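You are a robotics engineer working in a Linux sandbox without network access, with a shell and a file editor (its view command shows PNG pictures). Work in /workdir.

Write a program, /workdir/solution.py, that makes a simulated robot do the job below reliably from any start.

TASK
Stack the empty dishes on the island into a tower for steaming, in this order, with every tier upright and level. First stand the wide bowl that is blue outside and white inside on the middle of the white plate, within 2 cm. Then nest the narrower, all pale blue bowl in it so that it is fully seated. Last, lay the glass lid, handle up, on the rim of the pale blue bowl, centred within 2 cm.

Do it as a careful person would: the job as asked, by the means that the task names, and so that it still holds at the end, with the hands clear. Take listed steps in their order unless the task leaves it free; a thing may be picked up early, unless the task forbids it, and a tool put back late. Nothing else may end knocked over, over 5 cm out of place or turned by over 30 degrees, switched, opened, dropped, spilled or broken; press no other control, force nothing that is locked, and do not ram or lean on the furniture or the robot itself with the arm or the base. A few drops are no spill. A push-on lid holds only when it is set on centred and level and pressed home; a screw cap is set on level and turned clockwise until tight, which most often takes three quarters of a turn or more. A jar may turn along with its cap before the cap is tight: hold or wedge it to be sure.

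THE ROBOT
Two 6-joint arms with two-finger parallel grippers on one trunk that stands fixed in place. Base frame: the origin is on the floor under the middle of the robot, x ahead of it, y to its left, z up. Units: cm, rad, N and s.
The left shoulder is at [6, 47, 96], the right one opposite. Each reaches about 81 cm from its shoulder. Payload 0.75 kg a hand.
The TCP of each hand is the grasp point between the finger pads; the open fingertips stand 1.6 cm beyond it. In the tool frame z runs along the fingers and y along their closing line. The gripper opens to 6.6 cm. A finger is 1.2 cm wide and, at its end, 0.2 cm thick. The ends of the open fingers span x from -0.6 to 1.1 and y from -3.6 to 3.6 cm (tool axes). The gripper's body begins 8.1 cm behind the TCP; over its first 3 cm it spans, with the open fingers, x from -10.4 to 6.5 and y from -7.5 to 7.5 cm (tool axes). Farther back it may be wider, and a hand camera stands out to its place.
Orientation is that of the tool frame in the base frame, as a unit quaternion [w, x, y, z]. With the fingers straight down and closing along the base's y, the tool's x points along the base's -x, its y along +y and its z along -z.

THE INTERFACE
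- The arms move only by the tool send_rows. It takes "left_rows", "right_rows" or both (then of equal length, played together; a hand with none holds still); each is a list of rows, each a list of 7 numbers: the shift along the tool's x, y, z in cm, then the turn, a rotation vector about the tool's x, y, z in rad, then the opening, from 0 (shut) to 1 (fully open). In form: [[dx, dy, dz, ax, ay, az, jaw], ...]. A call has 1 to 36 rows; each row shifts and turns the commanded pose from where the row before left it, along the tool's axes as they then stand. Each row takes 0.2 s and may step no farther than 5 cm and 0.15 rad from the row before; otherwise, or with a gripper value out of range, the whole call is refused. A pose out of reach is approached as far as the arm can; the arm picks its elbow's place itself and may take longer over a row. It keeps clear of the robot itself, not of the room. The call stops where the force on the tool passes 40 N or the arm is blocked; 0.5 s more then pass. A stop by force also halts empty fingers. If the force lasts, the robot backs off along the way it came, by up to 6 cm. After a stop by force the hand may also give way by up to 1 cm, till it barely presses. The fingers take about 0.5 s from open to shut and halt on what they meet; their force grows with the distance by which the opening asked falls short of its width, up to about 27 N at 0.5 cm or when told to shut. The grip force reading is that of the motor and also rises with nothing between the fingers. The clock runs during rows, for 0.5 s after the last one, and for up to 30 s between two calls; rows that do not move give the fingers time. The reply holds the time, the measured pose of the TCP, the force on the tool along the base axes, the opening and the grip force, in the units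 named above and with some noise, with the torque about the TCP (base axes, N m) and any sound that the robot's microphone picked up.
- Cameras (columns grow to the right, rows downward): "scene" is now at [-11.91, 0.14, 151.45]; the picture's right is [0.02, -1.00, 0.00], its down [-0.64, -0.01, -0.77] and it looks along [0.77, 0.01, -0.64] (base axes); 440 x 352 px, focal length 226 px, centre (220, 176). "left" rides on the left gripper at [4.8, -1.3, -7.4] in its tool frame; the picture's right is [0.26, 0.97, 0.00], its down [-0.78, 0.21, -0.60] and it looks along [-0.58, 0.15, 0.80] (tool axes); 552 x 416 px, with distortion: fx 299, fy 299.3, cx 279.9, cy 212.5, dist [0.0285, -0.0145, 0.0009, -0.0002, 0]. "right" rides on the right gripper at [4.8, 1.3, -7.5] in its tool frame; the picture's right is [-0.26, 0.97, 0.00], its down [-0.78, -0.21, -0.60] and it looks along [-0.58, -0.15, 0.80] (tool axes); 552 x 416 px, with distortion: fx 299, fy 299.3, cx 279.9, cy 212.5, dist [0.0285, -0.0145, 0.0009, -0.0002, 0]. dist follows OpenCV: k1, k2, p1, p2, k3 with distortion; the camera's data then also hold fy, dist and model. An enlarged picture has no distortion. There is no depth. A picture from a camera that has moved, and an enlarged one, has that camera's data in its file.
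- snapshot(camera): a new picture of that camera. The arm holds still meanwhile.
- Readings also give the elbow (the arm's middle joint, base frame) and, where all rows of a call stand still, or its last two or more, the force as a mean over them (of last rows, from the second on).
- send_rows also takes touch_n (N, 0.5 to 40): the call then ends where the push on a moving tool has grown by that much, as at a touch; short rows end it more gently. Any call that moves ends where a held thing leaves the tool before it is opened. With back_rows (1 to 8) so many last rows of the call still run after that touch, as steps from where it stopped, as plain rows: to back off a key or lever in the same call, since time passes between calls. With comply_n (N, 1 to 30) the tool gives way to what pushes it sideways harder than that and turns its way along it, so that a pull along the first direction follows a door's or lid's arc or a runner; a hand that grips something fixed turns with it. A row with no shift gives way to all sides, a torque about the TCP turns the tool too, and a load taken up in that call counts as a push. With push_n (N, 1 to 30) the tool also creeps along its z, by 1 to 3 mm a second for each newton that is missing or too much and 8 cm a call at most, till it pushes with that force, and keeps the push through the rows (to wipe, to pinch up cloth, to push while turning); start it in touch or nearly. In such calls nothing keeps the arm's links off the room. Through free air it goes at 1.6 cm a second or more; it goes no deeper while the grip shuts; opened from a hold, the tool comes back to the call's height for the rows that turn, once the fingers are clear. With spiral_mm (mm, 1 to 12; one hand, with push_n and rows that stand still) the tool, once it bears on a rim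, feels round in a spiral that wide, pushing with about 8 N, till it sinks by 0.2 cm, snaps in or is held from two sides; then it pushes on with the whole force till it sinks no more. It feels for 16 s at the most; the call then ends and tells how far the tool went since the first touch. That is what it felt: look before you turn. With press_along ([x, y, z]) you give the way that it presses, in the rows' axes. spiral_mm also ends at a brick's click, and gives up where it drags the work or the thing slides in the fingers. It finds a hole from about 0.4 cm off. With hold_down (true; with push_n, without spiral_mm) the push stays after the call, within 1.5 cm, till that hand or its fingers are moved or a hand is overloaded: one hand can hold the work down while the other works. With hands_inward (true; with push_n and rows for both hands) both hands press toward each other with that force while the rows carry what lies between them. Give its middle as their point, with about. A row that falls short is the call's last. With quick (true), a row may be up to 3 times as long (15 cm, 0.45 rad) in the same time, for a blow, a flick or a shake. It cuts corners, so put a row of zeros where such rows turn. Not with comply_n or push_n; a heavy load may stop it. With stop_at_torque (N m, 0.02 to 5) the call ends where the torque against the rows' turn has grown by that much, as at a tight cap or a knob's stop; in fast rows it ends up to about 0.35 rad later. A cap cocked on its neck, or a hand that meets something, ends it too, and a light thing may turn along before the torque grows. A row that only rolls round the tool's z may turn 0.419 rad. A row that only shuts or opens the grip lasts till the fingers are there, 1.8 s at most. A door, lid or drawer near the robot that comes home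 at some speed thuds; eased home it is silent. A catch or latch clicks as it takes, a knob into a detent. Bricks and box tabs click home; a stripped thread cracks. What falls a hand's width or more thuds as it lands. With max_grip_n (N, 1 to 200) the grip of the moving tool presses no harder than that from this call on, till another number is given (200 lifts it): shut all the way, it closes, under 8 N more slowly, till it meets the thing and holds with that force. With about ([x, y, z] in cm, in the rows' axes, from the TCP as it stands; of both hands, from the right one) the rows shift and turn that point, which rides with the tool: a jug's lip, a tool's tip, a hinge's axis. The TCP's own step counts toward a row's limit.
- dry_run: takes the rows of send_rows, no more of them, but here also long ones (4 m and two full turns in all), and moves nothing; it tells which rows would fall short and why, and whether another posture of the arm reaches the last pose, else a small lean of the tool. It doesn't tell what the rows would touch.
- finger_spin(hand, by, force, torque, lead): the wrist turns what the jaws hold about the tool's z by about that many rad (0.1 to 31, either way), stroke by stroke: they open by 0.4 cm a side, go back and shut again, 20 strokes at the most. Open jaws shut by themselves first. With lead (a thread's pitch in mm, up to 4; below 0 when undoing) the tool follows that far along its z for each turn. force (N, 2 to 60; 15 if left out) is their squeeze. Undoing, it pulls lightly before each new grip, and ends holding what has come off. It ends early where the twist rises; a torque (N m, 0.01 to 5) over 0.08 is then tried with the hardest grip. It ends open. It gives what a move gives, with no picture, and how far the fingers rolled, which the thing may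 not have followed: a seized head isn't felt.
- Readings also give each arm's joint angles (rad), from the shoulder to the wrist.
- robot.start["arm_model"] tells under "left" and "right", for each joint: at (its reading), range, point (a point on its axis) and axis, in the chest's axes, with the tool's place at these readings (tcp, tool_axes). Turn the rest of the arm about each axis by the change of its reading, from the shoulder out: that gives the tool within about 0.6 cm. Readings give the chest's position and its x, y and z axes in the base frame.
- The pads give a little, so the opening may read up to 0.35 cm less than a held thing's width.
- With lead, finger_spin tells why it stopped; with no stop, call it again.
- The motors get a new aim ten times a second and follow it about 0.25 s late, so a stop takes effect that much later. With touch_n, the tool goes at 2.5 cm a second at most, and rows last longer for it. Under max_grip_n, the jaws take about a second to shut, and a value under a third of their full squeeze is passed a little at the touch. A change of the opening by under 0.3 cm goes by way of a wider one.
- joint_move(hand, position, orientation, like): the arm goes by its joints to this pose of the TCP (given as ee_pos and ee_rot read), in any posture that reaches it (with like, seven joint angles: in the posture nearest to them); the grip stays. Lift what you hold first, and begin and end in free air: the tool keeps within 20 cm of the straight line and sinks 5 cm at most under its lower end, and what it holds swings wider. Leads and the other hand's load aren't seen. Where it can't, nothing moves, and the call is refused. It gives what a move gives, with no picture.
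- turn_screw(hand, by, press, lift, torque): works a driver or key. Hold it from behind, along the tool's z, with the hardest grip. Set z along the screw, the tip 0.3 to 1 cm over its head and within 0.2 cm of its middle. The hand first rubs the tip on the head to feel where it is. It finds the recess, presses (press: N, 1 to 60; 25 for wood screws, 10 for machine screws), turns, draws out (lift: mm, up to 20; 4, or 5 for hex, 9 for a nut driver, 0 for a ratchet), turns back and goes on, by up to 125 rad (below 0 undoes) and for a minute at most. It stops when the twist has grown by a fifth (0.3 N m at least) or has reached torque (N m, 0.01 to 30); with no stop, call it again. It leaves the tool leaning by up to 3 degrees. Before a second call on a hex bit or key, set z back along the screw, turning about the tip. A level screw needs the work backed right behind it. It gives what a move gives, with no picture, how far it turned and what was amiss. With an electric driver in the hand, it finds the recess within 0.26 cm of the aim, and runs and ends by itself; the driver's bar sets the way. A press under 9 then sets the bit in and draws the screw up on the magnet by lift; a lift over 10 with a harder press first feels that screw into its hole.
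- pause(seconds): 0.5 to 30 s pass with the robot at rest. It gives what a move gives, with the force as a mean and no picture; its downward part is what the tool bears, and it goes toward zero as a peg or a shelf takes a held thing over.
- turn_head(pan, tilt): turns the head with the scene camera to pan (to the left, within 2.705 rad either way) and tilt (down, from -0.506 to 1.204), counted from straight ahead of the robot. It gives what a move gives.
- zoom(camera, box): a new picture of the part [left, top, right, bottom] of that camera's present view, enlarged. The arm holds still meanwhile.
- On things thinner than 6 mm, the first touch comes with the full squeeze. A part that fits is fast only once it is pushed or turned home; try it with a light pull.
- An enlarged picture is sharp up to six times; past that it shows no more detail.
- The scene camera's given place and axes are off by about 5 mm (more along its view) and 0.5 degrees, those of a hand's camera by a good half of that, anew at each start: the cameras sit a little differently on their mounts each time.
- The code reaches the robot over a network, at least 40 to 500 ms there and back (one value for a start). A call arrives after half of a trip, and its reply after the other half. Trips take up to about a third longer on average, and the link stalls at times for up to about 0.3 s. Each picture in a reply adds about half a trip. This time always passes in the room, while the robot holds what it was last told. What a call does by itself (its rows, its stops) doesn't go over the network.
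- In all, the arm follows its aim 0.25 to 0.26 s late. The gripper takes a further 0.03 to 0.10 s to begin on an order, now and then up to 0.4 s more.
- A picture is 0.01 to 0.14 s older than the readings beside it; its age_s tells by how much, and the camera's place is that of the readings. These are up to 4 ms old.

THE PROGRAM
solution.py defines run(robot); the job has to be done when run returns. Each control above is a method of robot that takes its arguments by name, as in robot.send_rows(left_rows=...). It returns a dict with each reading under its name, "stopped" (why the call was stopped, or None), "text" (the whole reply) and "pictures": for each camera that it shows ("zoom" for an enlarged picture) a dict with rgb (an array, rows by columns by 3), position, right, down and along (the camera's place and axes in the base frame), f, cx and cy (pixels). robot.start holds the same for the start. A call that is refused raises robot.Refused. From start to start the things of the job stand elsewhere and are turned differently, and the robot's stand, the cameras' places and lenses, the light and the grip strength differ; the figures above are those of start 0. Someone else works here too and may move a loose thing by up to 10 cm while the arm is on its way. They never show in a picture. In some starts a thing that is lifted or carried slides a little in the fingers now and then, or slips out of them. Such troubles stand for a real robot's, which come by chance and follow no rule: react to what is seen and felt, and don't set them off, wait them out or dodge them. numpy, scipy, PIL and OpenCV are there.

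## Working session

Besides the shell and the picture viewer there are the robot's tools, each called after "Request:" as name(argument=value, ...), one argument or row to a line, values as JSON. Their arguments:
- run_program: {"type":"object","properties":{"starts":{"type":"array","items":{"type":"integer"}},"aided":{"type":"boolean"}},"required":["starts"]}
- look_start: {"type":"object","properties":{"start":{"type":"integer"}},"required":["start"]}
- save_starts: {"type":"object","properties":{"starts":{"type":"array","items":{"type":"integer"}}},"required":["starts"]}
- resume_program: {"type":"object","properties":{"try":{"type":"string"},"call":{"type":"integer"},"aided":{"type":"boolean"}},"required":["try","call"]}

Start 0 reads:
t: 0.0
left_ee_pos: [27.43, 9.51, 116.76]
left_ee_rot: [-0.003, 0.001, 1.0, 0.005]
left_ft_force: [0.4, 0.8, -0.6]
left_moment: [0.04, 0.0, 0.01]
left_width: 6.6
left_grasp_force: 0.1
left_joint angles: [1.051, 0.44, 0.0, 0.565, 0.0, 2.15, 1.049]
left_elbow: [15.08, 30.94, 120.62]
right_ee_pos: [26.19, -12.44, 116.87]
right_ee_rot: [-0.003, -0.002, 1.0, -0.005]
right_ft_force: [0.2, -0.1, 0.6]
right_moment: [0.02, -0.06, -0.01]
right_width: 6.59
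right_grasp_force: 0.1
right_joint angles: [1.042, 0.258, 0.0, 0.852, 0.0, 2.044, 1.038]
right_elbow: [12.75, -35.25, 123.7]
chest position: [-0.01, 0.01, 96.01]
chest axes: [[1.0, -0.0002, 0.0], [0.0002, 1.0, 0.0], [0.0, 0.0, 1.0]]
head pan, tilt: [0.016, 0.691]
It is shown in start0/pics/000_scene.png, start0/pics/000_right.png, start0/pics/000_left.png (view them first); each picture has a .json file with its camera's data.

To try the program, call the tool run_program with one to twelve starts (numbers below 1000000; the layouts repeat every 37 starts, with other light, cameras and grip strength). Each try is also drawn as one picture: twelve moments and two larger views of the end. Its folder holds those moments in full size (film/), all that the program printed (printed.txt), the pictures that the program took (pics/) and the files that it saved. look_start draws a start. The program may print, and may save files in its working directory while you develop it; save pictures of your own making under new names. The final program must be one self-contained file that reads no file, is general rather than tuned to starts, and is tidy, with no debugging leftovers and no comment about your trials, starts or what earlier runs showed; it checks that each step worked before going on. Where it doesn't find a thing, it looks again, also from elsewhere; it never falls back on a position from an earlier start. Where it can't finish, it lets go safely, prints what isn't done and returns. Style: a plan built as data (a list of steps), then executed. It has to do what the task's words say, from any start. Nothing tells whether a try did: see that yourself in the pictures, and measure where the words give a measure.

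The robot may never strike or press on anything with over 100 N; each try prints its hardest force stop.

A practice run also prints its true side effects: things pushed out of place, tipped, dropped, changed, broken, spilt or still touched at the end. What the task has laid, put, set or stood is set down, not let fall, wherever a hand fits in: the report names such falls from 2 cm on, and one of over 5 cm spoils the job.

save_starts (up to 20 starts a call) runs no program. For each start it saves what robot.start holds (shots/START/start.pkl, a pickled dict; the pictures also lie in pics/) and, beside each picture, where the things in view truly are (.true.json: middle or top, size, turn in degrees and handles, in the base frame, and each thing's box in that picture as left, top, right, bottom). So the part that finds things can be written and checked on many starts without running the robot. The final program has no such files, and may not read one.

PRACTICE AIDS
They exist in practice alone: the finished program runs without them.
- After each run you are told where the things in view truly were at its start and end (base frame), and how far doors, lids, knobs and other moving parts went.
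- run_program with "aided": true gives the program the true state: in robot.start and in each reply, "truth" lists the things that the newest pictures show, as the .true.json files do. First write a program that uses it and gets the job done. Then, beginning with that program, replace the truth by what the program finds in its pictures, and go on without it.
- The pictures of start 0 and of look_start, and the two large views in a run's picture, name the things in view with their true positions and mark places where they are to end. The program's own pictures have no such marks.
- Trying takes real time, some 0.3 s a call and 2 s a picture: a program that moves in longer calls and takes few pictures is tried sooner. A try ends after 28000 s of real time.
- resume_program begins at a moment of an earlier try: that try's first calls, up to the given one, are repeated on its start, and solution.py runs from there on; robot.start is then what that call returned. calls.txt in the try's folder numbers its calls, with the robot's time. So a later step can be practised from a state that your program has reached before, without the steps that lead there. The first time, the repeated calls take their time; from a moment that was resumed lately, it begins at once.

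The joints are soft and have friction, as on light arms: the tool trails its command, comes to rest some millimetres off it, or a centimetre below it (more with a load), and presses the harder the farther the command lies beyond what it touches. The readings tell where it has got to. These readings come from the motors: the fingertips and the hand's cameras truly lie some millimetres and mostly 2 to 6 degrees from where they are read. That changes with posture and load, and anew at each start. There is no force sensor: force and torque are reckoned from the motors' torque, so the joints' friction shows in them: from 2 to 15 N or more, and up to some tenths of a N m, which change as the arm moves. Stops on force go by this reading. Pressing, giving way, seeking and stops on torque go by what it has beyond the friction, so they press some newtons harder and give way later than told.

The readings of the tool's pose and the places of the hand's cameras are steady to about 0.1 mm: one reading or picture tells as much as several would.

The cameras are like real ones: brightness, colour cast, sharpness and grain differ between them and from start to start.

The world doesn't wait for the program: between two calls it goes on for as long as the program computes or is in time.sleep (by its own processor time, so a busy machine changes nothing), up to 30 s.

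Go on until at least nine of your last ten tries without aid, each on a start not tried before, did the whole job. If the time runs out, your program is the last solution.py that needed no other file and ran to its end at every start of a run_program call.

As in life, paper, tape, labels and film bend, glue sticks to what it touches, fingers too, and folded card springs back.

```bash
cd /workdir; ls -laR . | head -50; cat start0/pics/*.json; nproc; free -g; python3 -c "import cv2, scipy, numpy, PIL, sys; print(cv2.__version__, scipy.__version__, numpy.__version__, PIL.__version__, sys.version)"; pip list 2>/dev/null
```

```text
.:
total 16
drwxr-xr-x  4 agent agent 4096 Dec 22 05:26 .
drwxr-xr-x 22 root  root  4096 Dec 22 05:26 ..
drwxr-xr-x  2 agent agent 4096 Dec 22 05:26 pics
drwxr-xr-x  3 agent agent 4096 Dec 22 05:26 start0

./pics:
total 8
drwxr-xr-x 2 agent agent 4096 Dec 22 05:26 .
drwxr-xr-x 4 agent agent 4096 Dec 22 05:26 ..

./start0:
total 12
drwxr-xr-x 3 agent agent 4096 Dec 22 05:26 .
drwxr-xr-x 4 agent agent 4096 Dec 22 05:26 ..
drwxr-xr-x 2 agent agent 4096 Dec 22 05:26 pics

./start0/pics:
total 960
drwxr-xr-x 2 agent agent   4096 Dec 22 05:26 .
drwxr-xr-x 3 agent agent   4096 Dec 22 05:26 ..
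-rw-r--r-- 1 agent agent    272 Jan  1  1970 000_left.json
-rw-r--r-- 1 agent agent 369927 Jan  1  1970 000_left.png
-rw-r--r-- 1 agent agent    277 Jan  1  1970 000_right.json
-rw-r--r-- 1 agent agent 339482 Jan  1  1970 000_right.png
-rw-r--r-- 1 agent agent    194 Jan  1  1970 000_scene.json
-rw-r--r-- 1 agent agent 248610 Jan  1  1970 000_scene.png
{"position": [22.76, 8.1, 124.34], "right": [-0.2545, 0.967, 0.0119], "down": [0.7791, 0.1978, 0.5948], "along": [0.5728, 0.1606, -0.8038], "f": 299.0, "cx": 279.9, "cy": 212.5, "fy": 299.3, "dist": [0.0285, -0.0145, 0.0009, -0.0002, 0], "model": "radial", "age_s": 0.044}{"position": [21.43, -10.94, 124.41], "right": [0.2531, 0.9674, -0.0117], "down": [0.7795, -0.1968, 0.5947], "along": [0.573, -0.1596, -0.8038], "f": 299.0, "cx": 279.9, "cy": 212.5, "fy": 299.3, "dist": [0.0285, -0.0145, 0.0009, -0.0002, 0], "model": "radial", "age_s": 0.036}{"position": [-11.91, 0.14, 151.45], "right": [0.0159, -0.9999, 0.0], "down": [-0.6379, -0.0101, -0.7701], "along": [0.77, 0.0122, -0.6379], "f": 225.8, "cx": 220.0, "cy": 176.0, "age_s": 0.045}2
               total        used        free      shared  buff/cache   available
Mem:               3           0           3           0           0           3
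Swap:              0           0           0
4.12.0 1.16.1 2.3.5 12.3.0 3.13.15 (main, Aug  5 2026, 12:25:43) [GCC 15.3.0]
```

View /workdir/start0/pics/000_scene.png

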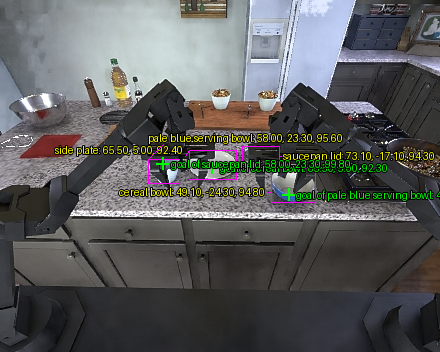

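View /workdir/start0/pics/000_right.png

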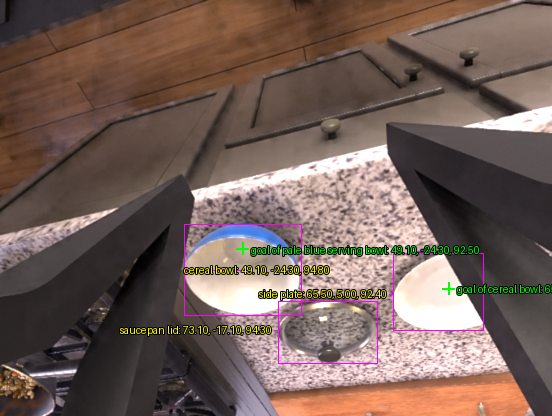

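View /workdir/start0/pics/000_left.png

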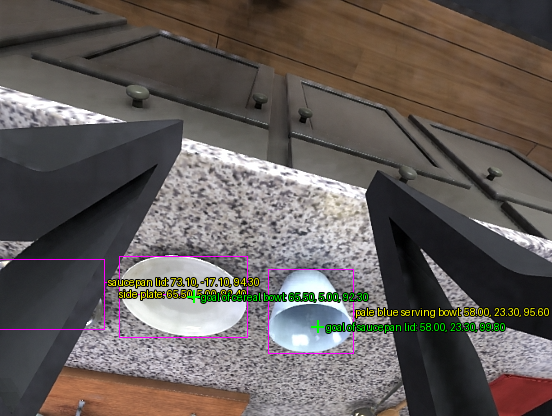

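Request:
save_starts(
  starts=[0,1,2,3,4,5,6,7,8,9,10,11,12,13,14,15,16,17,18,19],
)

```text
shots/0: start.pkl, pics/000_scene.true.json, pics/000_right.true.json, pics/000_left.true.json
shots/1: start.pkl, pics/000_scene.true.json, pics/000_right.true.json, pics/000_left.true.json
shots/2: start.pkl, pics/000_scene.true.json, pics/000_right.true.json, pics/000_left.true.json
shots/3: start.pkl, pics/000_scene.true.json, pics/000_right.true.json, pics/000_left.true.json
shots/4: start.pkl, pics/000_scene.true.json, pics/000_right.true.json, pics/000_left.true.json
shots/5: start.pkl, pics/000_scene.true.json, pics/000_right.true.json, pics/000_left.true.json
shots/6: start.pkl, pics/000_scene.true.json, pics/000_right.true.json, pics/000_left.true.json
shots/7: start.pkl, pics/000_scene.true.json, pics/000_right.true.json, pics/000_left.true.json
shots/8: start.pkl, pics/000_scene.true.json, pics/000_right.true.json, pics/000_left.true.json
shots/9: start.pkl, pics/000_scene.true.json, pics/000_right.true.json, pics/000_left.true.json
shots/10: start.pkl, pics/000_scene.true.json, pics/000_right.true.json, pics/000_left.true.json
shots/11: start.pkl, pics/000_scene.true.json, pics/000_right.true.json, pics/000_left.true.json
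shots/12: start.pkl, pics/000_scene.true.json, pics/000_right.true.json, pics/000_left.true.json
shots/13: start.pkl, pics/000_scene.true.json, pics/000_right.true.json, pics/000_left.true.json
shots/14: start.pkl, pics/000_scene.true.json, pics/000_right.true.json, pics/000_left.true.json
shots/15: start.pkl, pics/000_scene.true.json, pics/000_right.true.json, pics/000_left.true.json
shots/16: start.pkl, pics/000_scene.true.json, pics/000_right.true.json, pics/000_left.true.json
shots/17: start.pkl, pics/000_scene.true.json, pics/000_right.true.json, pics/000_left.true.json
shots/18: start.pkl, pics/000_scene.true.json, pics/000_right.true.json, pics/000_left.true.json
shots/19: start.pkl, pics/000_scene.true.json, pics/000_right.true.json, pics/000_left.true.json
```

Request:
look_start(
  start=1,
)

```text
t: 0.0
left_ee_pos: [26.99, 10.8, 116.87]
left_ee_rot: [-0.003, 0.0, 1.0, 0.005]
left_ft_force: [-1.0, -0.3, 0.4]
left_moment: [0.0, 0.02, 0.01]
left_width: 6.59
left_grasp_force: 0.1
left_joint angles: [1.045, 0.353, 0.0, 0.705, 0.0, 2.096, 1.044]
left_elbow: [14.2, 33.26, 122.01]
right_ee_pos: [26.86, -11.01, 116.83]
right_ee_rot: [-0.003, -0.001, 1.0, -0.005]
right_ft_force: [0.1, 0.6, 0.5]
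right_moment: [-0.02, -0.03, -0.06]
right_width: 6.61
right_grasp_force: 0.1
right_joint angles: [1.045, 0.339, 0.0, 0.73, 0.0, 2.087, 1.044]
right_elbow: [13.95, -33.57, 122.3]
chest position: [-0.01, -0.0, 96.0]
chest axes: [[1.0, -0.0002, 0.0], [0.0002, 1.0, 0.0], [0.0, 0.0, 1.0]]
head pan, tilt: [-0.016, 0.593]
pictures: runs/002_start1/pics/000_scene.png, runs/002_start1/pics/000_right.png, runs/002_start1/pics/000_left.png
```

```bash
cd /workdir; cat shots/0/pics/000_scene.true.json; echo; cat shots/0/pics/000_right.true.json; echo; python3 -c "
import pickle,pprint
d=pickle.load(open('shots/0/start.pkl','rb'))
for k,v in d.items():
    if k=='pictures':
        for c,p in v.items(): print(c,{a:(b if a!='rgb' else b.shape) for a,b in p.items()})
    else: print(k); pprint.pprint(v,width=200)
"
```

```text
{"time_s": 0.0, "things": [{"name": "cereal bowl", "centre": [49.1, -24.3, 94.8], "size": [15.0, 14.8, 6.8], "yaw": -117.0, "tilt": 0, "foot_top_z": [91.4, 98.2], "box": [271, 168, 315, 202]}, {"name": "side plate", "centre": [65.5, 5.0, 92.4], "size": [20.0, 19.7, 2.0], "yaw": -83.0, "tilt": 0, "foot_top_z": [91.4, 93.4], "box": [189, 150, 236, 179]}, {"name": "pale blue serving bowl", "centre": [58.0, 23.3, 95.6], "size": [12.0, 11.7, 8.3], "yaw": -90.0, "tilt": 0, "foot_top_z": [91.4, 99.7], "box": [148, 159, 179, 183]}, {"name": "spare bowl", "top": [49.1, -24.3, 92.2], "size": [5.4, 5.4], "yaw": -117.0}, {"name": "saucepan lid", "centre": [73.1, -17.1, 94.3], "size": [18.0, 18.0, 5.8], "yaw": -179.0, "tilt": 0, "foot_top_z": [91.4, 97.2], "handles": [[73.1, -17.1, 96.6]], "box": [242, 146, 279, 168]}]}
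{"time_s": 0.0, "things": [{"name": "cereal bowl", "centre": [49.1, -24.3, 94.8], "size": [15.0, 14.8, 6.8], "yaw": -117.0, "tilt": 0, "foot_top_z": [91.4, 98.2], "box": [184, 224, 301, 315]}, {"name": "side plate", "centre": [65.5, 5.0, 92.4], "size": [20.0, 19.7, 2.0], "yaw": -83.0, "tilt": 0, "foot_top_z": [91.4, 93.4], "box": [393, 253, 483, 330]}, {"name": "pale blue serving bowl", "centre": [58.0, 23.3, 95.6], "size": [12.0, 11.7, 8.3], "yaw": -90.0, "tilt": 0, "foot_top_z": [91.4, 99.7]}, {"name": "spare bowl", "top": [49.1, -24.3, 92.2], "size": [5.4, 5.4], "yaw": -117.0}, {"name": "saucepan lid", "centre": [73.1, -17.1, 94.3], "size": [18.0, 18.0, 5.8], "yaw": -179.0, "tilt": 0, "foot_top_z": [91.4, 97.2], "handles": [[73.1, -17.1, 96.6]], "box": [278, 301, 377, 363]}]}
stopped
None
text
('t: 0.0\n'
 'left_ee_pos: [27.43, 9.51, 116.76]\n'
 'left_ee_rot: [-0.003, 0.001, 1.0, 0.005]\n'
 'left_ft_force: [0.4, 0.8, -0.6]\n'
 'left_moment: [0.04, 0.0, 0.01]\n'
 'left_width: 6.6\n'
 'left_grasp_force: 0.1\n'
 'left_joint angles: [1.051, 0.44, 0.0, 0.565, 0.0, 2.15, 1.049]\n'
 'left_elbow: [15.08, 30.94, 120.62]\n'
 'right_ee_pos: [26.19, -12.44, 116.87]\n'
 'right_ee_rot: [-0.003, -0.002, 1.0, -0.005]\n'
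 'right_ft_force: [0.2, -0.1, 0.6]\n'
 'right_moment: [0.02, -0.06, -0.01]\n'
 'right_width: 6.59\n'
 'right_grasp_force: 0.1\n'
 'right_joint angles: [1.042, 0.258, 0.0, 0.852, 0.0, 2.044, 1.038]\n'
 'right_elbow: [12.75, -35.25, 123.7]\n'
 'chest position: [-0.01, 0.01, 96.01]\n'
 'chest axes: [[1.0, -0.0002, 0.0], [0.0002, 1.0, 0.0], [0.0, 0.0, 1.0]]\n'
 'head pan, tilt: [0.016, 0.691]')
t
0.0
left_ee_pos
[27.43, 9.51, 116.76]
left_ee_rot
[-0.003, 0.001, 1.0, 0.005]
left_ft_force
[0.4, 0.8, -0.6]
left_moment
[0.04, 0.0, 0.01]
left_width
6.6
left_grasp_force
0.1
left_joint angles
[1.051, 0.44, 0.0, 0.565, 0.0, 2.15, 1.049]
left_elbow
[15.08, 30.94, 120.62]
right_ee_pos
[26.19, -12.44, 116.87]
right_ee_rot
[-0.003, -0.002, 1.0, -0.005]
right_ft_force
[0.2, -0.1, 0.6]
right_moment
[0.02, -0.06, -0.01]
right_width
6.59
right_grasp_force
0.1
right_joint angles
[1.042, 0.258, 0.0, 0.852, 0.0, 2.044, 1.038]
right_elbow
[12.75, -35.25, 123.7]
chest position
[-0.01, 0.01, 96.01]
chest axes
[[1.0, -0.0002, 0.0], [0.0002, 1.0, 0.0], [0.0, 0.0, 1.0]]
head pan, tilt
[0.016, 0.691]
scene {'position': array([-1.1910e+01,  1.4000e-01,  1.5145e+02]), 'right': array([ 0.0159, -0.9999,  0.    ]), 'down': array([-0.6379, -0.0101, -0.7701]), 'along': array([ 0.77  ,  0.0122, -0.6379]), 'f': 225.8, 'cx': 220.0, 'cy': 176.0, 'age_s': 0.045, 'rgb': (352, 440, 3)}
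right {'position': array([ 21.43, -10.94, 124.41]), 'right': array([ 0.2531,  0.9674, -0.0117]), 'down': array([ 0.7795, -0.1968,  0.5947]), 'along': array([ 0.573 , -0.1596, -0.8038]), 'f': 299.0, 'cx': 279.9, 'cy': 212.5, 'fy': 299.3, 'dist': array([ 0.0285, -0.0145,  0.0009, -0.0002,  0.    ]), 'model': 'radial', 'age_s': 0.036, 'rgb': (416, 552, 3)}
left {'position': array([ 22.76,   8.1 , 124.34]), 'right': array([-0.2545,  0.967 ,  0.0119]), 'down': array([0.7791, 0.1978, 0.5948]), 'along': array([ 0.5728,  0.1606, -0.8038]), 'f': 299.0, 'cx': 279.9, 'cy': 212.5, 'fy': 299.3, 'dist': array([ 0.0285, -0.0145,  0.0009, -0.0002,  0.    ]), 'model': 'radial', 'age_s': 0.044, 'rgb': (416, 552, 3)}
arm_model
{'left': {'at': [1.05121, 0.43895, 0.0, 0.56479, 0.00052, 2.15112, 1.04964],
          'axis': [[0.0, 0.0, -1.0], [0.8681, 0.4964, 0.0], [0.0, 0.0, 0.0], [0.8681, 0.4964, 0.0], [-0.4187, 0.7322, -0.5372], [0.8682, 0.4962, -0.0004], [0.0069, -0.0113, 0.9999]],
          'point': [[6.0, 47.0, -4.81], [6.0, 47.0, 0.0], [6.0, 47.0, 0.0], [15.01, 31.25, 24.62], [23.38, 16.61, 35.37], [27.57, 9.29, 40.74], [27.5, 9.41, 30.27]],
          'range': [[-3.05433, 3.05433], [-1.81514, 1.22173], [0.0, 0.0], [0.03491, 3.10669], [-3.05433, 3.05433], [-1.8326, 2.19911], [-3.05433, 3.05433]],
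          'slides': [False, False, False, False, False, False, False],
          'tcp': [27.44, 9.51, 20.77],
          'tool_axes': [[-1.0, 0.0011, 0.0061], [0.0012, 0.9999, 0.0113], [-0.0061, 0.0113, -0.9999]]},
 'right': {'at': [1.04161, 0.25813, 0.0, 0.85155, 0.00087, 2.04413, 1.03795],
           'axis': [[0.0, 0.0, 1.0], [-0.8632, 0.5048, 0.0], [0.0, 0.0, 0.0], [-0.8632, 0.5048, 0.0], [0.4521, 0.773, 0.445], [-0.8634, 0.5045, 0.0007], [-0.0068, -0.0101, -0.9999]],
           'point': [[6.0, -47.0, -4.8], [6.0, -47.0, 0.0], [6.0, -47.0, 0.0], [12.77, -35.42, 27.49], [21.81, -19.96, 36.39], [26.33, -12.23, 40.84], [26.26, -12.34, 30.36]],
           'range': [[-3.05433, 3.05433], [-1.81514, 1.22173], [0.0, 0.0], [0.03491, 3.10669], [-3.05433, 3.05433], [-1.8326, 2.19911], [-3.05433, 3.05433]],
           'slides': [False, False, False, False, False, False, False],
           'tcp': [26.21, -12.43, 20.86],
           'tool_axes': [[-1.0, -0.0032, 0.006], [-0.0033, 0.9999, -0.0101], [-0.006, -0.0101, -0.9999]]}}
```

Request:
save_starts(
  starts=[20,21,22,23,24,25,26,27,28,29,30,31,32,33,34,35,36],
)

```text
shots/20: start.pkl, pics/000_scene.true.json, pics/000_right.true.json, pics/000_left.true.json
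shots/21: start.pkl, pics/000_scene.true.json, pics/000_right.true.json, pics/000_left.true.json
shots/22: start.pkl, pics/000_scene.true.json, pics/000_right.true.json, pics/000_left.true.json
shots/23: start.pkl, pics/000_scene.true.json, pics/000_right.true.json, pics/000_left.true.json
shots/24: start.pkl, pics/000_scene.true.json, pics/000_right.true.json, pics/000_left.true.json
shots/25: start.pkl, pics/000_scene.true.json, pics/000_right.true.json, pics/000_left.true.json
shots/26: start.pkl, pics/000_scene.true.json, pics/000_right.true.json, pics/000_left.true.json
shots/27: start.pkl, pics/000_scene.true.json, pics/000_right.true.json, pics/000_left.true.json
shots/28: start.pkl, pics/000_scene.true.json, pics/000_right.true.json, pics/000_left.true.json
shots/29: start.pkl, pics/000_scene.true.json, pics/000_right.true.json, pics/000_left.true.json
shots/30: start.pkl, pics/000_scene.true.json, pics/000_right.true.json, pics/000_left.true.json
shots/31: start.pkl, pics/000_scene.true.json, pics/000_right.true.json, pics/000_left.true.json
shots/32: start.pkl, pics/000_scene.true.json, pics/000_right.true.json, pics/000_left.true.json
shots/33: start.pkl, pics/000_scene.true.json, pics/000_right.true.json, pics/000_left.true.json
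shots/34: start.pkl, pics/000_scene.true.json, pics/000_right.true.json, pics/000_left.true.json
shots/35: start.pkl, pics/000_scene.true.json, pics/000_right.true.json, pics/000_left.true.json
shots/36: start.pkl, pics/000_scene.true.json, pics/000_right.true.json, pics/000_left.true.json
```

```bash
cd /workdir; python3 -c "
import pickle,json,numpy as np
for s in range(37):
    T={}
    for c in ['scene','left','right']:
        for t in json.load(open(f'shots/{s}/pics/000_{c}.true.json'))['things']:
            T[t['name']]=t
    d=pickle.load(open(f'shots/{s}/start.pkl','rb'))
    print(s, ' | '.join(f\"{n[:6]} {t['centre']} {t['size']} {t['foot_top_z'][0]}\" for n,t in sorted(T.items()) if 'centre' in t), d['head pan, tilt'], d['pictures']['scene']['f'],d['pictures']['left']['f'], d['chest position'][2], [n for n in T if n not in ('cereal bowl','side plate','pale blue serving bowl','spare bowl','saucepan lid')])
"
python3 -c "
import pickle,numpy as np,cv2
for part,(a,b) in enumerate([(0,12),(12,24),(24,36)]):
    ims=[pickle.load(open(f'shots/{s}/start.pkl','rb'))['pictures']['scene']['rgb'] for s in range(a,b)]
    g=np.vstack([np.hstack(ims[i*4:i*4+4]) for i in range(3)])
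    cv2.imwrite(f'pics/scenes{part}.png',g[...,::-1])
"
```

```text
0 cereal [49.1, -24.3, 94.8] [15.0, 14.8, 6.8] 91.4 | pale b [58.0, 23.3, 95.6] [12.0, 11.7, 8.3] 91.4 | saucep [73.1, -17.1, 94.3] [18.0, 18.0, 5.8] 91.4 | side p [65.5, 5.0, 92.4] [20.0, 19.7, 2.0] 91.4 [0.016, 0.691] 225.8 299.0 96.01 []Traceback (most recent call last):
  File "<string>", line 9, in <module>
    print(s, ' | '.join(f"{n[:6]} {t['centre']} {t['size']} {t['foot_top_z'][0]}" for n,t in sorted(T.items()) if 'centre' in t), d['head pan, tilt'], d['pictures']['scene']['f'],d['pictures']['left']['f'], d['chest position'][2], [n for n in T if n not in ('cereal bowl','side plate','pale blue serving bowl','spare bowl','saucepan lid')])
             ~~~~~~~~~~^^^^^^^^^^^^^^^^^^^^^^^^^^^^^^^^^^^^^^^^^^^^^^^^^^^^^^^^^^^^^^^^^^^^^^^^^^^^^^^^^^^^^^^^^^^^^^^^^^^^^^^^^
  File "<string>", line 9, in <genexpr>
    print(s, ' | '.join(f"{n[:6]} {t['centre']} {t['size']} {t['foot_top_z'][0]}" for n,t in sorted(T.items()) if 'centre' in t), d['head pan, tilt'], d['pictures']['scene']['f'],d['pictures']['left']['f'], d['chest position'][2], [n for n in T if n not in ('cereal bowl','side plate','pale blue serving bowl','spare bowl','saucepan lid')])
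                                                 ~^^^^^^^^
KeyError: 'size'
```

View /workdir/pics/scenes0.png

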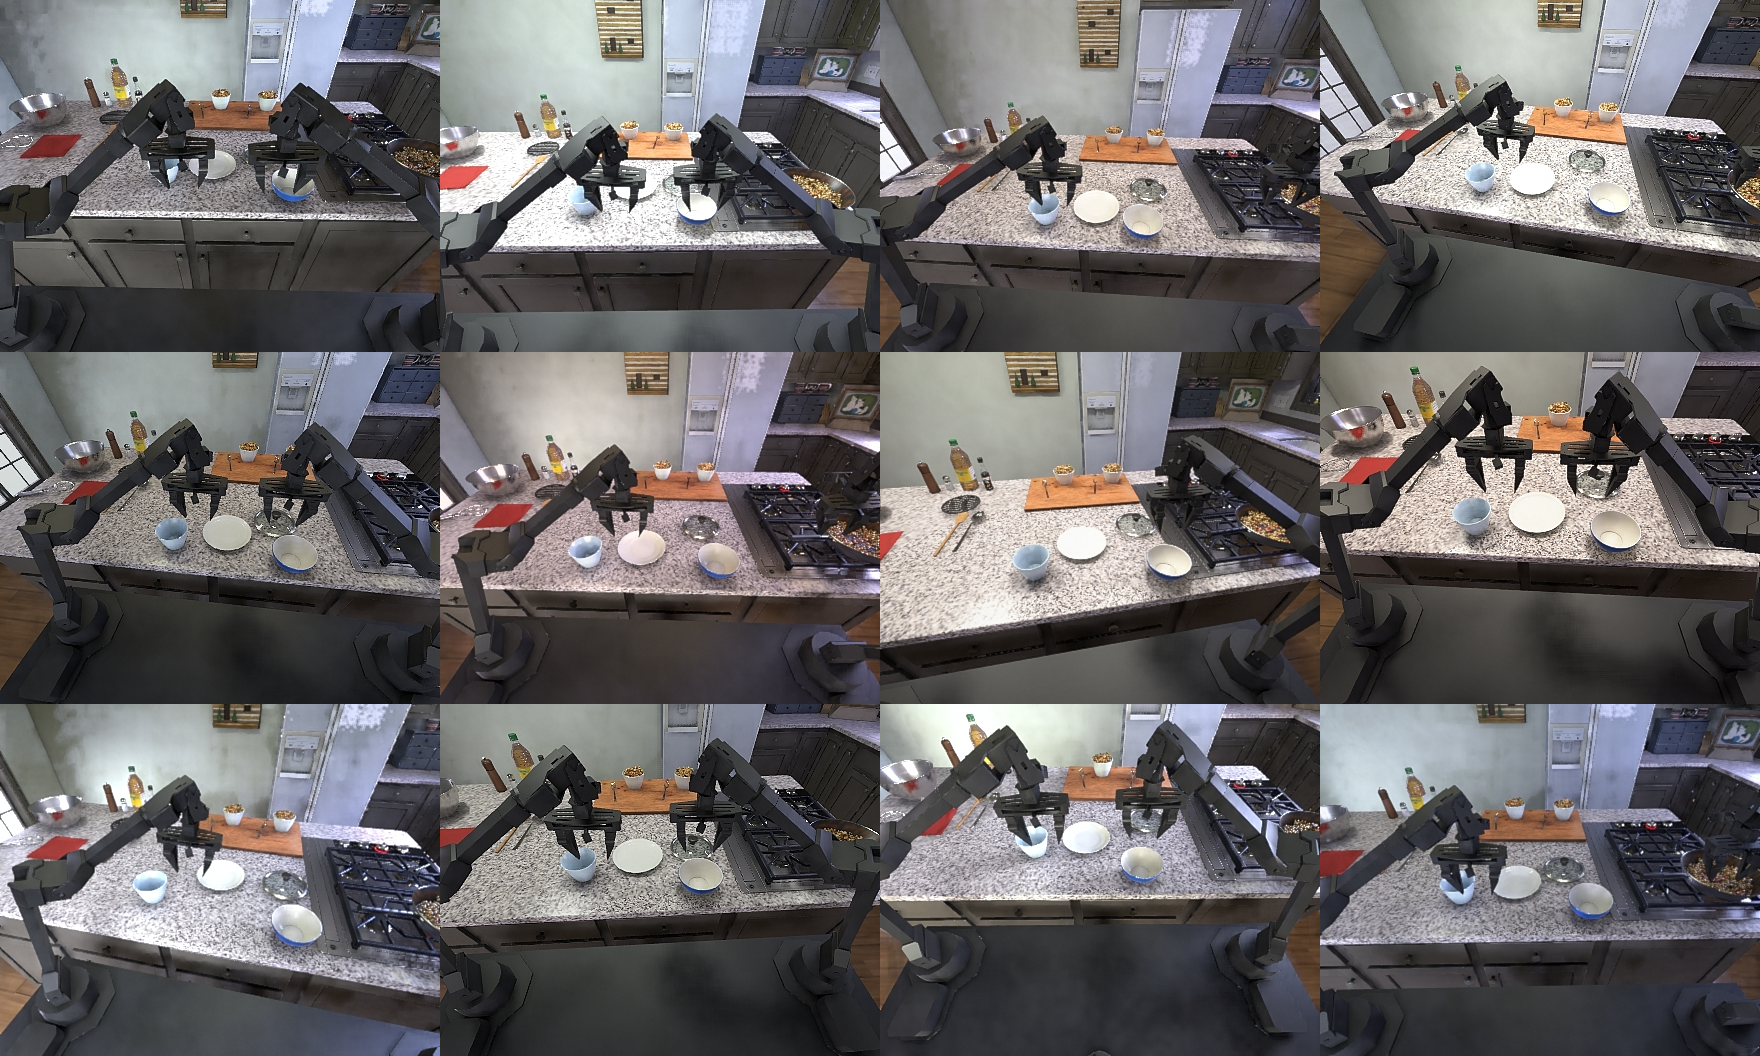

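```bash
cd /workdir; python3 -c "
import pickle,json,numpy as np
for s in range(37):
    T={}
    for c in ['scene','left','right']:
        for t in json.load(open(f'shots/{s}/pics/000_{c}.true.json'))['things']:
            if t['name'] not in T or 'size' in t: T[t['name']]=t
    d=pickle.load(open(f'shots/{s}/start.pkl','rb'))
    print(s, '|'.join(f\"{n[:4]} {t['centre']} {t.get('size',[0,0,0])[::2]}\" for n,t in sorted(T.items()) if 'centre' in t).replace(', ',','), d['head pan, tilt'], d['pictures']['scene']['f'],d['pictures']['left']['f'], [n for n in T if n not in ('cereal bowl','side plate','pale blue serving bowl','spare bowl','saucepan lid')])
"
python3 -c "
import pickle,json,numpy as np
for s in range(0,37,3):
    d=pickle.load(open(f'/workdir/shots/{s}/start.pkl','rb'))
    print(s,d['left_ee_pos'],d['left_ee_rot'],d['right_ee_pos'],d['right_ee_rot'],d['pictures']['scene']['position'],d['chest position'])
"
```

```text
0 cere [49.1,-24.3,94.8] [15.0,6.8]|pale [58.0,23.3,95.6] [12.0,8.3]|sauc [73.1,-17.1,94.3] [18.0,5.8]|side [65.5,5.0,92.4] [20.0,2.0] [0.016, 0.691] 225.8 299.0 []
1 cere [47.4,-14.6,94.8] [15.0,6.8]|pale [53.0,28.6,95.6] [12.0,8.3]|sauc [69.0,-11.4,94.3] [18.0,5.8]|side [66.9,10.3,92.4] [20.0,2.0]|vent [43.1,-25.2,92.0] [0,0] [-0.016, 0.593] 214.2 299.0 ['vent key']
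2 cere [37.9,-13.0,94.8] [15.0,6.8]|near [51.8,-72.1,94.1] [42.8,4.2]|pale [41.9,25.0,95.6] [12.0,8.3]|sauc [63.0,-19.4,94.3] [18.0,5.8]|side [48.9,5.0,92.4] [20.0,2.0]|skil [48.3,-72.4,100.5] [46.1,8.7]|vent [38.1,-45.2,92.0] [0,0] [0.058, 0.609] 189.5 299.0 ['vent key', 'near burner grate', 'skillet']
3 cere [36.6,-15.8,94.8] [15.0,6.8]|near [46.8,-62.1,94.1] [42.8,4.2]|pale [39.2,35.0,95.6] [12.0,8.3]|sauc [64.0,-8.8,94.3] [18.0,5.8]|side [46.2,15.0,92.4] [20.0,2.0]|skil [43.3,-62.4,100.5] [46.1,8.7]|vent [33.1,-35.2,92.0] [0,0] [0.18, 0.759] 190.4 299.0 ['vent key', 'skillet', 'near burner grate']
4 cere [32.0,-19.0,94.8] [15.0,6.8]|pale [36.5,25.0,95.6] [12.0,8.3]|sauc [52.5,-15.0,94.3] [18.0,5.8]|side [43.5,5.0,92.4] [20.0,2.0]|vent [33.1,-45.2,92.0] [0,0] [0.108, 0.787] 193.3 299.0 ['vent key']
5 cere [34.1,-19.2,94.8] [15.0,6.8]|near [46.8,-67.1,94.1] [42.8,4.2]|pale [36.9,30.0,95.6] [12.0,8.3]|sauc [58.9,-17.0,94.3] [18.0,5.8]|side [43.9,10.0,92.4] [20.0,2.0]|skil [43.3,-67.4,100.5] [46.1,8.7]|vent [33.1,-40.2,92.0] [0,0] [0.024, 0.707] 190.1 299.0 ['vent key', 'near burner grate', 'skillet']
6 cere [35.4,-34.5,94.8] [15.0,6.8]|pale [43.0,11.2,95.6] [12.0,8.3]|sauc [63.9,-32.2,94.3] [18.0,5.8]|side [54.8,-6.7,92.4] [20.0,2.0]|vent [33.1,-45.2,92.0] [0,0] [-0.178, 0.66] 217.1 299.0 ['vent key']
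7 cere [32.2,-19.4,94.8] [15.0,6.8]|pale [36.2,25.0,95.6] [12.0,8.3]|sauc [60.8,-18.1,94.3] [18.0,5.8]|side [43.2,5.0,92.4] [20.0,2.0]|vent [33.1,-45.2,92.0] [0,0] [0.054, 0.867] 224.7 299.0 ['vent key']
8 cere [35.4,-13.0,94.8] [15.0,6.8]|near [46.8,-52.1,94.1] [42.8,4.2]|pale [43.0,37.9,95.6] [12.0,8.3]|sauc [60.0,-11.2,94.3] [18.0,5.8]|side [59.9,15.2,92.4] [20.0,2.0]|skil [43.3,-52.4,100.5] [46.1,8.7]|vent [33.1,-25.2,92.0] [0,0] [0.197, 0.714] 221.8 299.0 ['skillet', 'near burner grate', 'vent key']
9 cere [35.0,-16.5,94.8] [15.0,6.8]|pale [43.0,25.1,95.6] [12.0,8.3]|sauc [55.3,-17.3,94.3] [18.0,5.8]|side [51.0,5.1,92.4] [20.0,2.0]|vent [33.1,-35.2,92.0] [0,0] [-0.056, 0.85] 215.2 299.0 ['vent key']
10 cere [34.1,-15.2,94.8] [15.0,6.8]|pale [46.2,25.0,95.6] [12.0,8.3]|sauc [65.9,-22.8,94.3] [18.0,5.8]|side [53.2,5.0,92.4] [20.0,2.0]|vent [33.1,-45.2,92.0] [0,0] [-0.005, 0.918] 200.1 299.0 ['vent key']
11 cere [40.3,-17.8,94.8] [15.0,6.8]|near [51.8,-57.1,94.1] [42.8,4.2]|pale [48.0,28.5,95.6] [12.0,8.3]|sauc [64.0,-11.5,94.3] [18.0,5.8]|side [55.0,8.5,92.4] [20.0,2.0]|skil [48.3,-57.4,100.5] [46.1,8.7]|vent [38.1,-30.2,92.0] [0,0] [-0.026, 0.712] 222.9 299.0 ['skillet', 'vent key', 'near burner grate']
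12 cere [41.4,-27.9,94.8] [15.0,6.8]|isla [45.4,-14.0,75.5] [0,0]|pale [43.0,16.0,95.6] [12.0,8.3]|sauc [63.2,-32.3,94.3] [18.0,5.8]|side [50.0,-4.0,92.4] [20.0,2.0]|vent [33.1,-45.2,92.0] [0,0] [0.0, 0.853] 206.5 299.0 ['vent key', 'island spoon drawer']
13 cere [44.0,-10.6,94.8] [15.0,6.8]|near [51.8,-67.1,94.1] [42.8,4.2]|pale [48.0,27.4,95.6] [12.0,8.3]|sauc [67.7,-25.4,94.3] [18.0,5.8]|side [55.0,7.4,92.4] [20.0,2.0]|skil [48.3,-67.4,100.5] [46.1,8.7]|vent [38.1,-40.2,92.0] [0,0] [-0.084, 0.634] 195.1 299.0 ['vent key', 'near burner grate', 'skillet']
14 cere [36.3,-2.2,94.8] [15.0,6.8]|near [46.8,-42.1,94.1] [42.8,4.2]|pale [43.0,40.4,95.6] [12.0,8.3]|sauc [57.6,-0.6,94.3] [18.0,5.8]|side [50.0,20.4,92.4] [20.0,2.0]|skil [43.3,-42.4,100.5] [46.1,8.7] [0.389, 0.85] 191.7 299.0 ['skillet', 'near burner grate']
15 cere [38.5,-20.8,94.8] [15.0,6.8]|pale [48.3,30.0,95.6] [12.0,8.3]|sauc [65.5,-19.9,94.3] [18.0,5.8]|side [55.6,11.8,92.4] [20.0,2.0]|vent [33.1,-40.2,92.0] [0,0] [-0.106, 0.831] 186.8 299.0 ['vent key']
16 cere [38.4,-17.3,94.8] [15.0,6.8]|pale [48.0,26.7,95.6] [12.0,8.3]|sauc [64.0,-13.3,94.3] [18.0,5.8]|side [55.0,6.7,92.4] [20.0,2.0]|vent [38.1,-30.2,92.0] [0,0] [0.096, 0.916] 224.4 299.0 ['vent key']
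17 cere [31.2,-44.5,94.8] [15.0,6.8]|isla [45.4,-34.0,75.5] [0,0]|pale [37.3,5.0,95.6] [12.0,8.3]|sauc [65.3,-37.5,94.3] [18.0,5.8]|side [44.3,-15.0,92.4] [20.0,2.0]|vent [33.1,-65.2,92.0] [0,0] [-0.284, 0.686] 207.7 299.0 ['vent key', 'island spoon drawer']
18 cere [35.6,-17.8,94.8] [15.0,6.8]|pale [43.0,25.8,95.6] [12.0,8.3]|sauc [65.3,-15.9,94.3] [18.0,5.8]|side [50.0,5.8,92.4] [20.0,2.0]|vent [33.1,-35.2,92.0] [0,0] [-0.098, 0.784] 173.0 299.0 ['vent key']
19 cere [38.9,-26.7,94.8] [15.0,6.8]|isla [45.4,-14.0,75.5] [0,0]|pale [43.0,17.1,95.6] [12.0,8.3]|sauc [62.9,-27.3,94.3] [18.0,5.8]|side [54.6,-2.0,92.4] [20.0,2.0]|vent [33.1,-45.2,92.0] [0,0] [-0.112, 0.874] 194.0 299.0 ['vent key', 'island spoon drawer']
20 cere [31.0,-32.5,94.8] [15.0,6.8]|pale [43.0,11.6,95.6] [12.0,8.3]|sauc [67.6,-31.4,94.3] [18.0,5.8]|side [51.3,-7.4,92.4] [20.0,2.0]|vent [33.1,-45.2,92.0] [0,0] [-0.328, 0.771] 202.7 299.0 ['vent key']
21 cere [48.1,-15.9,94.8] [15.0,6.8]|near [56.8,-62.1,94.1] [42.8,4.2]|pale [53.0,27.2,95.6] [12.0,8.3]|sauc [69.0,-16.7,94.3] [18.0,5.8]|side [65.8,8.8,92.4] [20.0,2.0]|skil [53.3,-62.4,100.5] [46.1,8.7] [0.185, 0.585] 178.6 299.0 ['skillet', 'near burner grate']
22 cere [35.5,-37.0,94.8] [15.0,6.8]|isla [45.3,-24.0,75.5] [0,0]|pale [43.0,10.4,95.6] [12.0,8.3]|sauc [61.5,-35.4,94.3] [18.0,5.8]|side [50.0,-9.6,92.4] [20.0,2.0]|vent [33.1,-55.2,92.0] [0,0] [-0.382, 0.885] 173.4 299.0 ['vent key', 'island spoon drawer']
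23 cere [39.1,-3.5,94.8] [15.0,6.8]|near [46.8,-42.1,94.1] [42.8,4.2]|pale [43.0,37.7,95.6] [12.0,8.3]|sauc [59.0,-2.3,94.3] [18.0,5.8]|side [63.5,18.5,92.4] [20.0,2.0]|skil [43.3,-42.4,100.5] [46.1,8.7] [0.304, 0.937] 206.6 299.0 ['skillet', 'near burner grate']
24 cere [39.0,0.8,94.8] [15.0,6.8]|near [46.8,-52.1,94.1] [42.8,4.2]|pale [43.0,38.8,95.6] [12.0,8.3]|sauc [61.2,-11.0,94.3] [18.0,5.8]|side [64.6,19.4,92.4] [20.0,2.0]|skil [43.3,-52.4,100.5] [46.1,8.7]|vent [33.1,-25.2,92.0] [0,0] [0.096, 0.623] 218.3 299.0 ['skillet', 'near burner grate', 'vent key']
25 cere [37.5,-22.5,94.8] [15.0,6.8]|isla [45.4,-14.0,75.5] [0,0]|pale [43.0,17.1,95.6] [12.0,8.3]|sauc [62.2,-32.5,94.3] [18.0,5.8]|side [50.0,-2.9,92.4] [20.0,2.0]|vent [33.1,-45.2,92.0] [0,0] [-0.077, 0.803] 208.1 299.0 ['vent key', 'island spoon drawer']
26 cere [52.5,-18.2,94.8] [15.0,6.8]|near [61.8,-57.1,94.1] [42.8,4.2]|pale [58.0,22.9,95.6] [12.0,8.3]|sauc [74.0,-17.1,94.3] [18.0,5.8]|side [65.0,2.9,92.4] [20.0,2.0]|skil [58.3,-57.4,100.5] [46.1,8.7] [0.037, 0.641] 215.4 299.0 ['skillet', 'near burner grate']
27 cere [41.2,-34.3,94.8] [15.0,6.8]|pale [43.0,8.5,95.6] [12.0,8.3]|sauc [64.1,-37.4,94.3] [18.0,5.8]|side [54.9,-11.2,92.4] [20.0,2.0]|vent [33.1,-55.2,92.0] [0,0] [-0.106, 0.784] 197.7 299.0 ['vent key']
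28 cere [35.1,-34.3,94.8] [15.0,6.8]|isla [45.4,-24.0,75.5] [0,0]|pale [39.6,15.0,95.6] [12.0,8.3]|sauc [59.2,-31.9,94.3] [18.0,5.8]|side [46.6,-5.0,92.4] [20.0,2.0]|vent [33.1,-55.2,92.0] [0,0] [-0.056, 0.592] 167.6 299.0 ['vent key', 'island spoon drawer']
29 cere [38.0,-14.2,94.8] [15.0,6.8]|pale [38.0,25.0,95.6] [12.0,8.3]|sauc [59.2,-20.8,94.3] [18.0,5.8]|side [56.5,6.6,92.4] [20.0,2.0]|vent [33.1,-45.2,92.0] [0,0] [0.002, 0.709] 190.7 299.0 ['vent key']
30 cere [35.9,-8.8,94.8] [15.0,6.8]|pale [48.0,31.4,95.6] [12.0,8.3]|sauc [64.6,-9.9,94.3] [18.0,5.8]|side [57.7,13.5,92.4] [20.0,2.0]|vent [38.1,-30.2,92.0] [0,0] [0.042, 0.7] 228.4 299.0 ['vent key']
31 cere [36.8,-19.0,94.8] [15.0,6.8]|pale [43.0,25.2,95.6] [12.0,8.3]|sauc [59.0,-14.8,94.3] [18.0,5.8]|side [50.0,5.2,92.4] [20.0,2.0]|vent [33.1,-35.2,92.0] [0,0] [0.072, 0.902] 181.7 299.0 ['vent key']
32 cere [34.8,-1.3,94.8] [15.0,6.8]|near [46.8,-52.1,94.1] [42.8,4.2]|pale [43.0,34.1,95.6] [12.0,8.3]|sauc [65.2,-12.1,94.3] [18.0,5.8]|side [54.5,15.8,92.4] [20.0,2.0]|skil [43.3,-52.4,100.5] [46.1,8.7]|vent [33.1,-25.2,92.0] [0,0] [0.182, 0.757] 226.4 299.0 ['skillet', 'near burner grate', 'vent key']
33 cere [39.0,-23.1,94.8] [15.0,6.8]|pale [43.0,14.9,95.6] [12.0,8.3]|sauc [64.9,-30.1,94.3] [18.0,5.8]|side [50.0,-5.1,92.4] [20.0,2.0]|vent [33.1,-45.2,92.0] [0,0] [-0.131, 0.663] 222.1 299.0 ['vent key']
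34 cere [42.2,-13.0,94.8] [15.0,6.8]|near [46.8,-72.1,94.1] [42.8,4.2]|pale [46.2,25.0,95.6] [12.0,8.3]|sauc [67.8,-20.7,94.3] [18.0,5.8]|side [53.2,5.0,92.4] [20.0,2.0]|skil [43.3,-72.4,100.5] [46.1,8.7]|vent [33.1,-45.2,92.0] [0,0] [0.042, 0.695] 166.2 299.0 ['vent key', 'near burner grate', 'skillet']
35 cere [31.4,-15.4,94.8] [15.0,6.8]|near [46.8,-62.1,94.1] [42.8,4.2]|pale [43.0,28.4,95.6] [12.0,8.3]|sauc [60.6,-15.9,94.3] [18.0,5.8]|side [52.9,9.1,92.4] [20.0,2.0]|skil [43.3,-62.4,100.5] [46.1,8.7]|vent [33.1,-35.2,92.0] [0,0] [0.0, 0.848] 206.6 299.0 ['vent key', 'skillet', 'near burner grate']
36 cere [47.3,-10.3,94.8] [15.0,6.8]|pale [54.9,30.0,95.6] [12.0,8.3]|sauc [72.3,-21.0,94.3] [18.0,5.8]|side [61.9,10.0,92.4] [20.0,2.0] [-0.108, 0.611] 170.6 299.0 []
0 [27.43, 9.51, 116.76] [-0.003, 0.001, 1.0, 0.005] [26.19, -12.44, 116.87] [-0.003, -0.002, 1.0, -0.005] [-1.1910e+01  1.4000e-01  1.5145e+02] [-0.01, 0.01, 96.01]
3 [30.08, 18.87, 116.84] [-0.003, 0.0, 1.0, 0.004] [30.03, -46.98, 115.82] [-0.002, -0.002, 1.0, 0.001] [-12.33   1.52 150.88] [0.02, 0.01, 95.99]
6 [30.03, 47.03, 116.6] [-0.004, 0.0, 1.0, 0.0] [30.33, -28.86, 116.96] [-0.003, -0.001, 1.0, -0.003] [-11.92  -1.57 151.74] [-0.0, 0.0, 96.0]
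9 [25.8, 13.3, 116.89] [-0.004, 0.001, 1.0, 0.004] [26.59, -11.62, 116.83] [-0.002, 0.0, 1.0, -0.005] [-12.48  -0.46 149.91] [-0.01, 0.01, 96.0]
12 [30.02, 46.99, 116.5] [-0.004, -0.001, 1.0, 0.001] [30.57, -17.94, 116.92] [-0.003, -0.001, 1.0, -0.004] [-1.267e+01  1.000e-02  1.501e+02] [-0.01, -0.0, 96.0]
15 [26.7, 11.43, 116.81] [-0.004, 0.001, 1.0, 0.005] [27.56, -9.06, 116.84] [-0.003, -0.001, 1.0, -0.005] [-12.59  -0.87 150.28] [-0.0, -0.01, 96.01]
18 [27.06, 10.47, 116.86] [-0.003, 0.002, 1.0, 0.005] [27.63, -8.85, 116.86] [-0.003, -0.001, 1.0, -0.003] [-12.35  -0.81 150.66] [-0.0, -0.01, 96.0]
21 [26.93, 10.84, 116.83] [-0.003, 0.0, 1.0, 0.005] [30.06, -47.0, 115.85] [-0.003, -0.001, 1.0, 0.0] [-11.68   1.69 152.42] [0.01, -0.0, 96.0]
24 [27.42, 22.51, 116.98] [-0.003, 0.001, 1.0, 0.004] [30.01, -47.0, 115.84] [-0.004, 0.002, 1.0, 0.001] [-11.69   0.88 152.07] [0.0, 0.0, 96.0]
27 [30.08, 47.0, 116.68] [-0.003, 0.001, 1.0, 0.0] [26.96, -23.03, 116.99] [-0.003, -0.001, 1.0, -0.003] [-12.36  -0.9  150.66] [-0.0, -0.0, 96.0]
30 [30.04, 18.8, 116.93] [-0.004, 0.001, 1.0, 0.003] [27.66, -8.83, 116.81] [-0.002, 0.0, 1.0, -0.004] [-11.94   0.37 151.38] [0.01, 0.01, 95.99]
33 [30.01, 47.07, 116.57] [-0.004, 0.0, 1.0, 0.0] [27.66, -22.22, 116.94] [-0.003, 0.0, 1.0, -0.004] [-11.86  -1.16 151.71] [0.0, 0.01, 96.0]
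36 [26.46, 12.04, 116.87] [-0.002, 0.001, 1.0, 0.004] [27.62, -8.88, 116.79] [-0.002, -0.001, 1.0, -0.004] [-11.66  -0.97 152.18] [0.0, -0.01, 96.02]
```

```bash
cd /workdir; cat > solution.py <<'EOF'
import numpy as np, pickle, cv2
from scipy.spatial.transform import Rotation as Rot

def pose(r, h):
    q = r[h+'_ee_rot']
    return np.array(r[h+'_ee_pos'], float), Rot.from_quat([q[1], q[2], q[3], q[0]]).as_matrix()

def rows_to(p0, R0, p1, R1, jaw, step=4.0, turn=0.12, n=None):
    rv = Rot.from_matrix(R0.T @ R1).as_rotvec()
    n = n or int(max(1, np.ceil(np.linalg.norm(p1-p0)/step), np.ceil(np.linalg.norm(rv)/turn)))
    rows = []; R = R0
    for i in range(n):
        rows.append([*(R.T @ (p1-p0)/n), *(rv/n), jaw])
        R = R @ Rot.from_rotvec(rv/n).as_matrix()
    return [[float(x) for x in r] for r in rows]

def proj(pic, P):
    d = np.array(P) - pic['position']
    return np.array([pic['cx'] + pic['f']*d@pic['right']/(d@pic['along']), pic['cy'] + pic['f']*d@pic['down']/(d@pic['along'])])

def run(robot):
    r = robot.start
    print([k for k in r], [m for m in dir(robot) if not m.startswith('_')])
    T = {t['name']: t for t in r['truth']} if isinstance(r['truth'], list) else r['truth']
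    D = np.array([[-1,0,0],[0,1,0],[0,0,-1.]])
    L = rows_to(*pose(r,'left'), np.array([30,47,120.]), D, 1, n=12)
    Rr = rows_to(*pose(r,'right'), np.array([30,-47,120.]), D, 1, n=12)
    r = robot.send_rows(left_rows=L, right_rows=Rr)
    print(r['text'].split('truth')[0][:1500]); print(r.keys(), r['pictures'].keys())
    for i in range(3):
        r = robot.send_rows(left_rows=[[0,0,0,0,0,0,1]])
        print(r['t'], r['left_ee_pos'], r['right_ee_pos'])
    r = robot.snapshot(camera='scene')
    print(r.keys(), r['text'][:300])
    pic = r['pictures']['scene']
    out = {}
    for n in ['cereal bowl','side plate','pale blue serving bowl','saucepan lid']:
        u = proj(pic, T[n]['centre'])
        z = robot.zoom(camera='scene', box=[int(u[0]-36), int(u[1]-29), int(u[0]+37), int(u[1]+30)])
        out[n] = z['pictures']['zoom']
        print({k:(v if k!='rgb' else v.shape) for k,v in out[n].items()}, u, z.get('t'))
    d = robot.dry_run(right_rows=[[-45,25,20,0,0,0,1]])
    print(d['text'][:600])
    pickle.dump(out, open('zooms.pkl','wb'))
EOF
```

```text
(no output)
```

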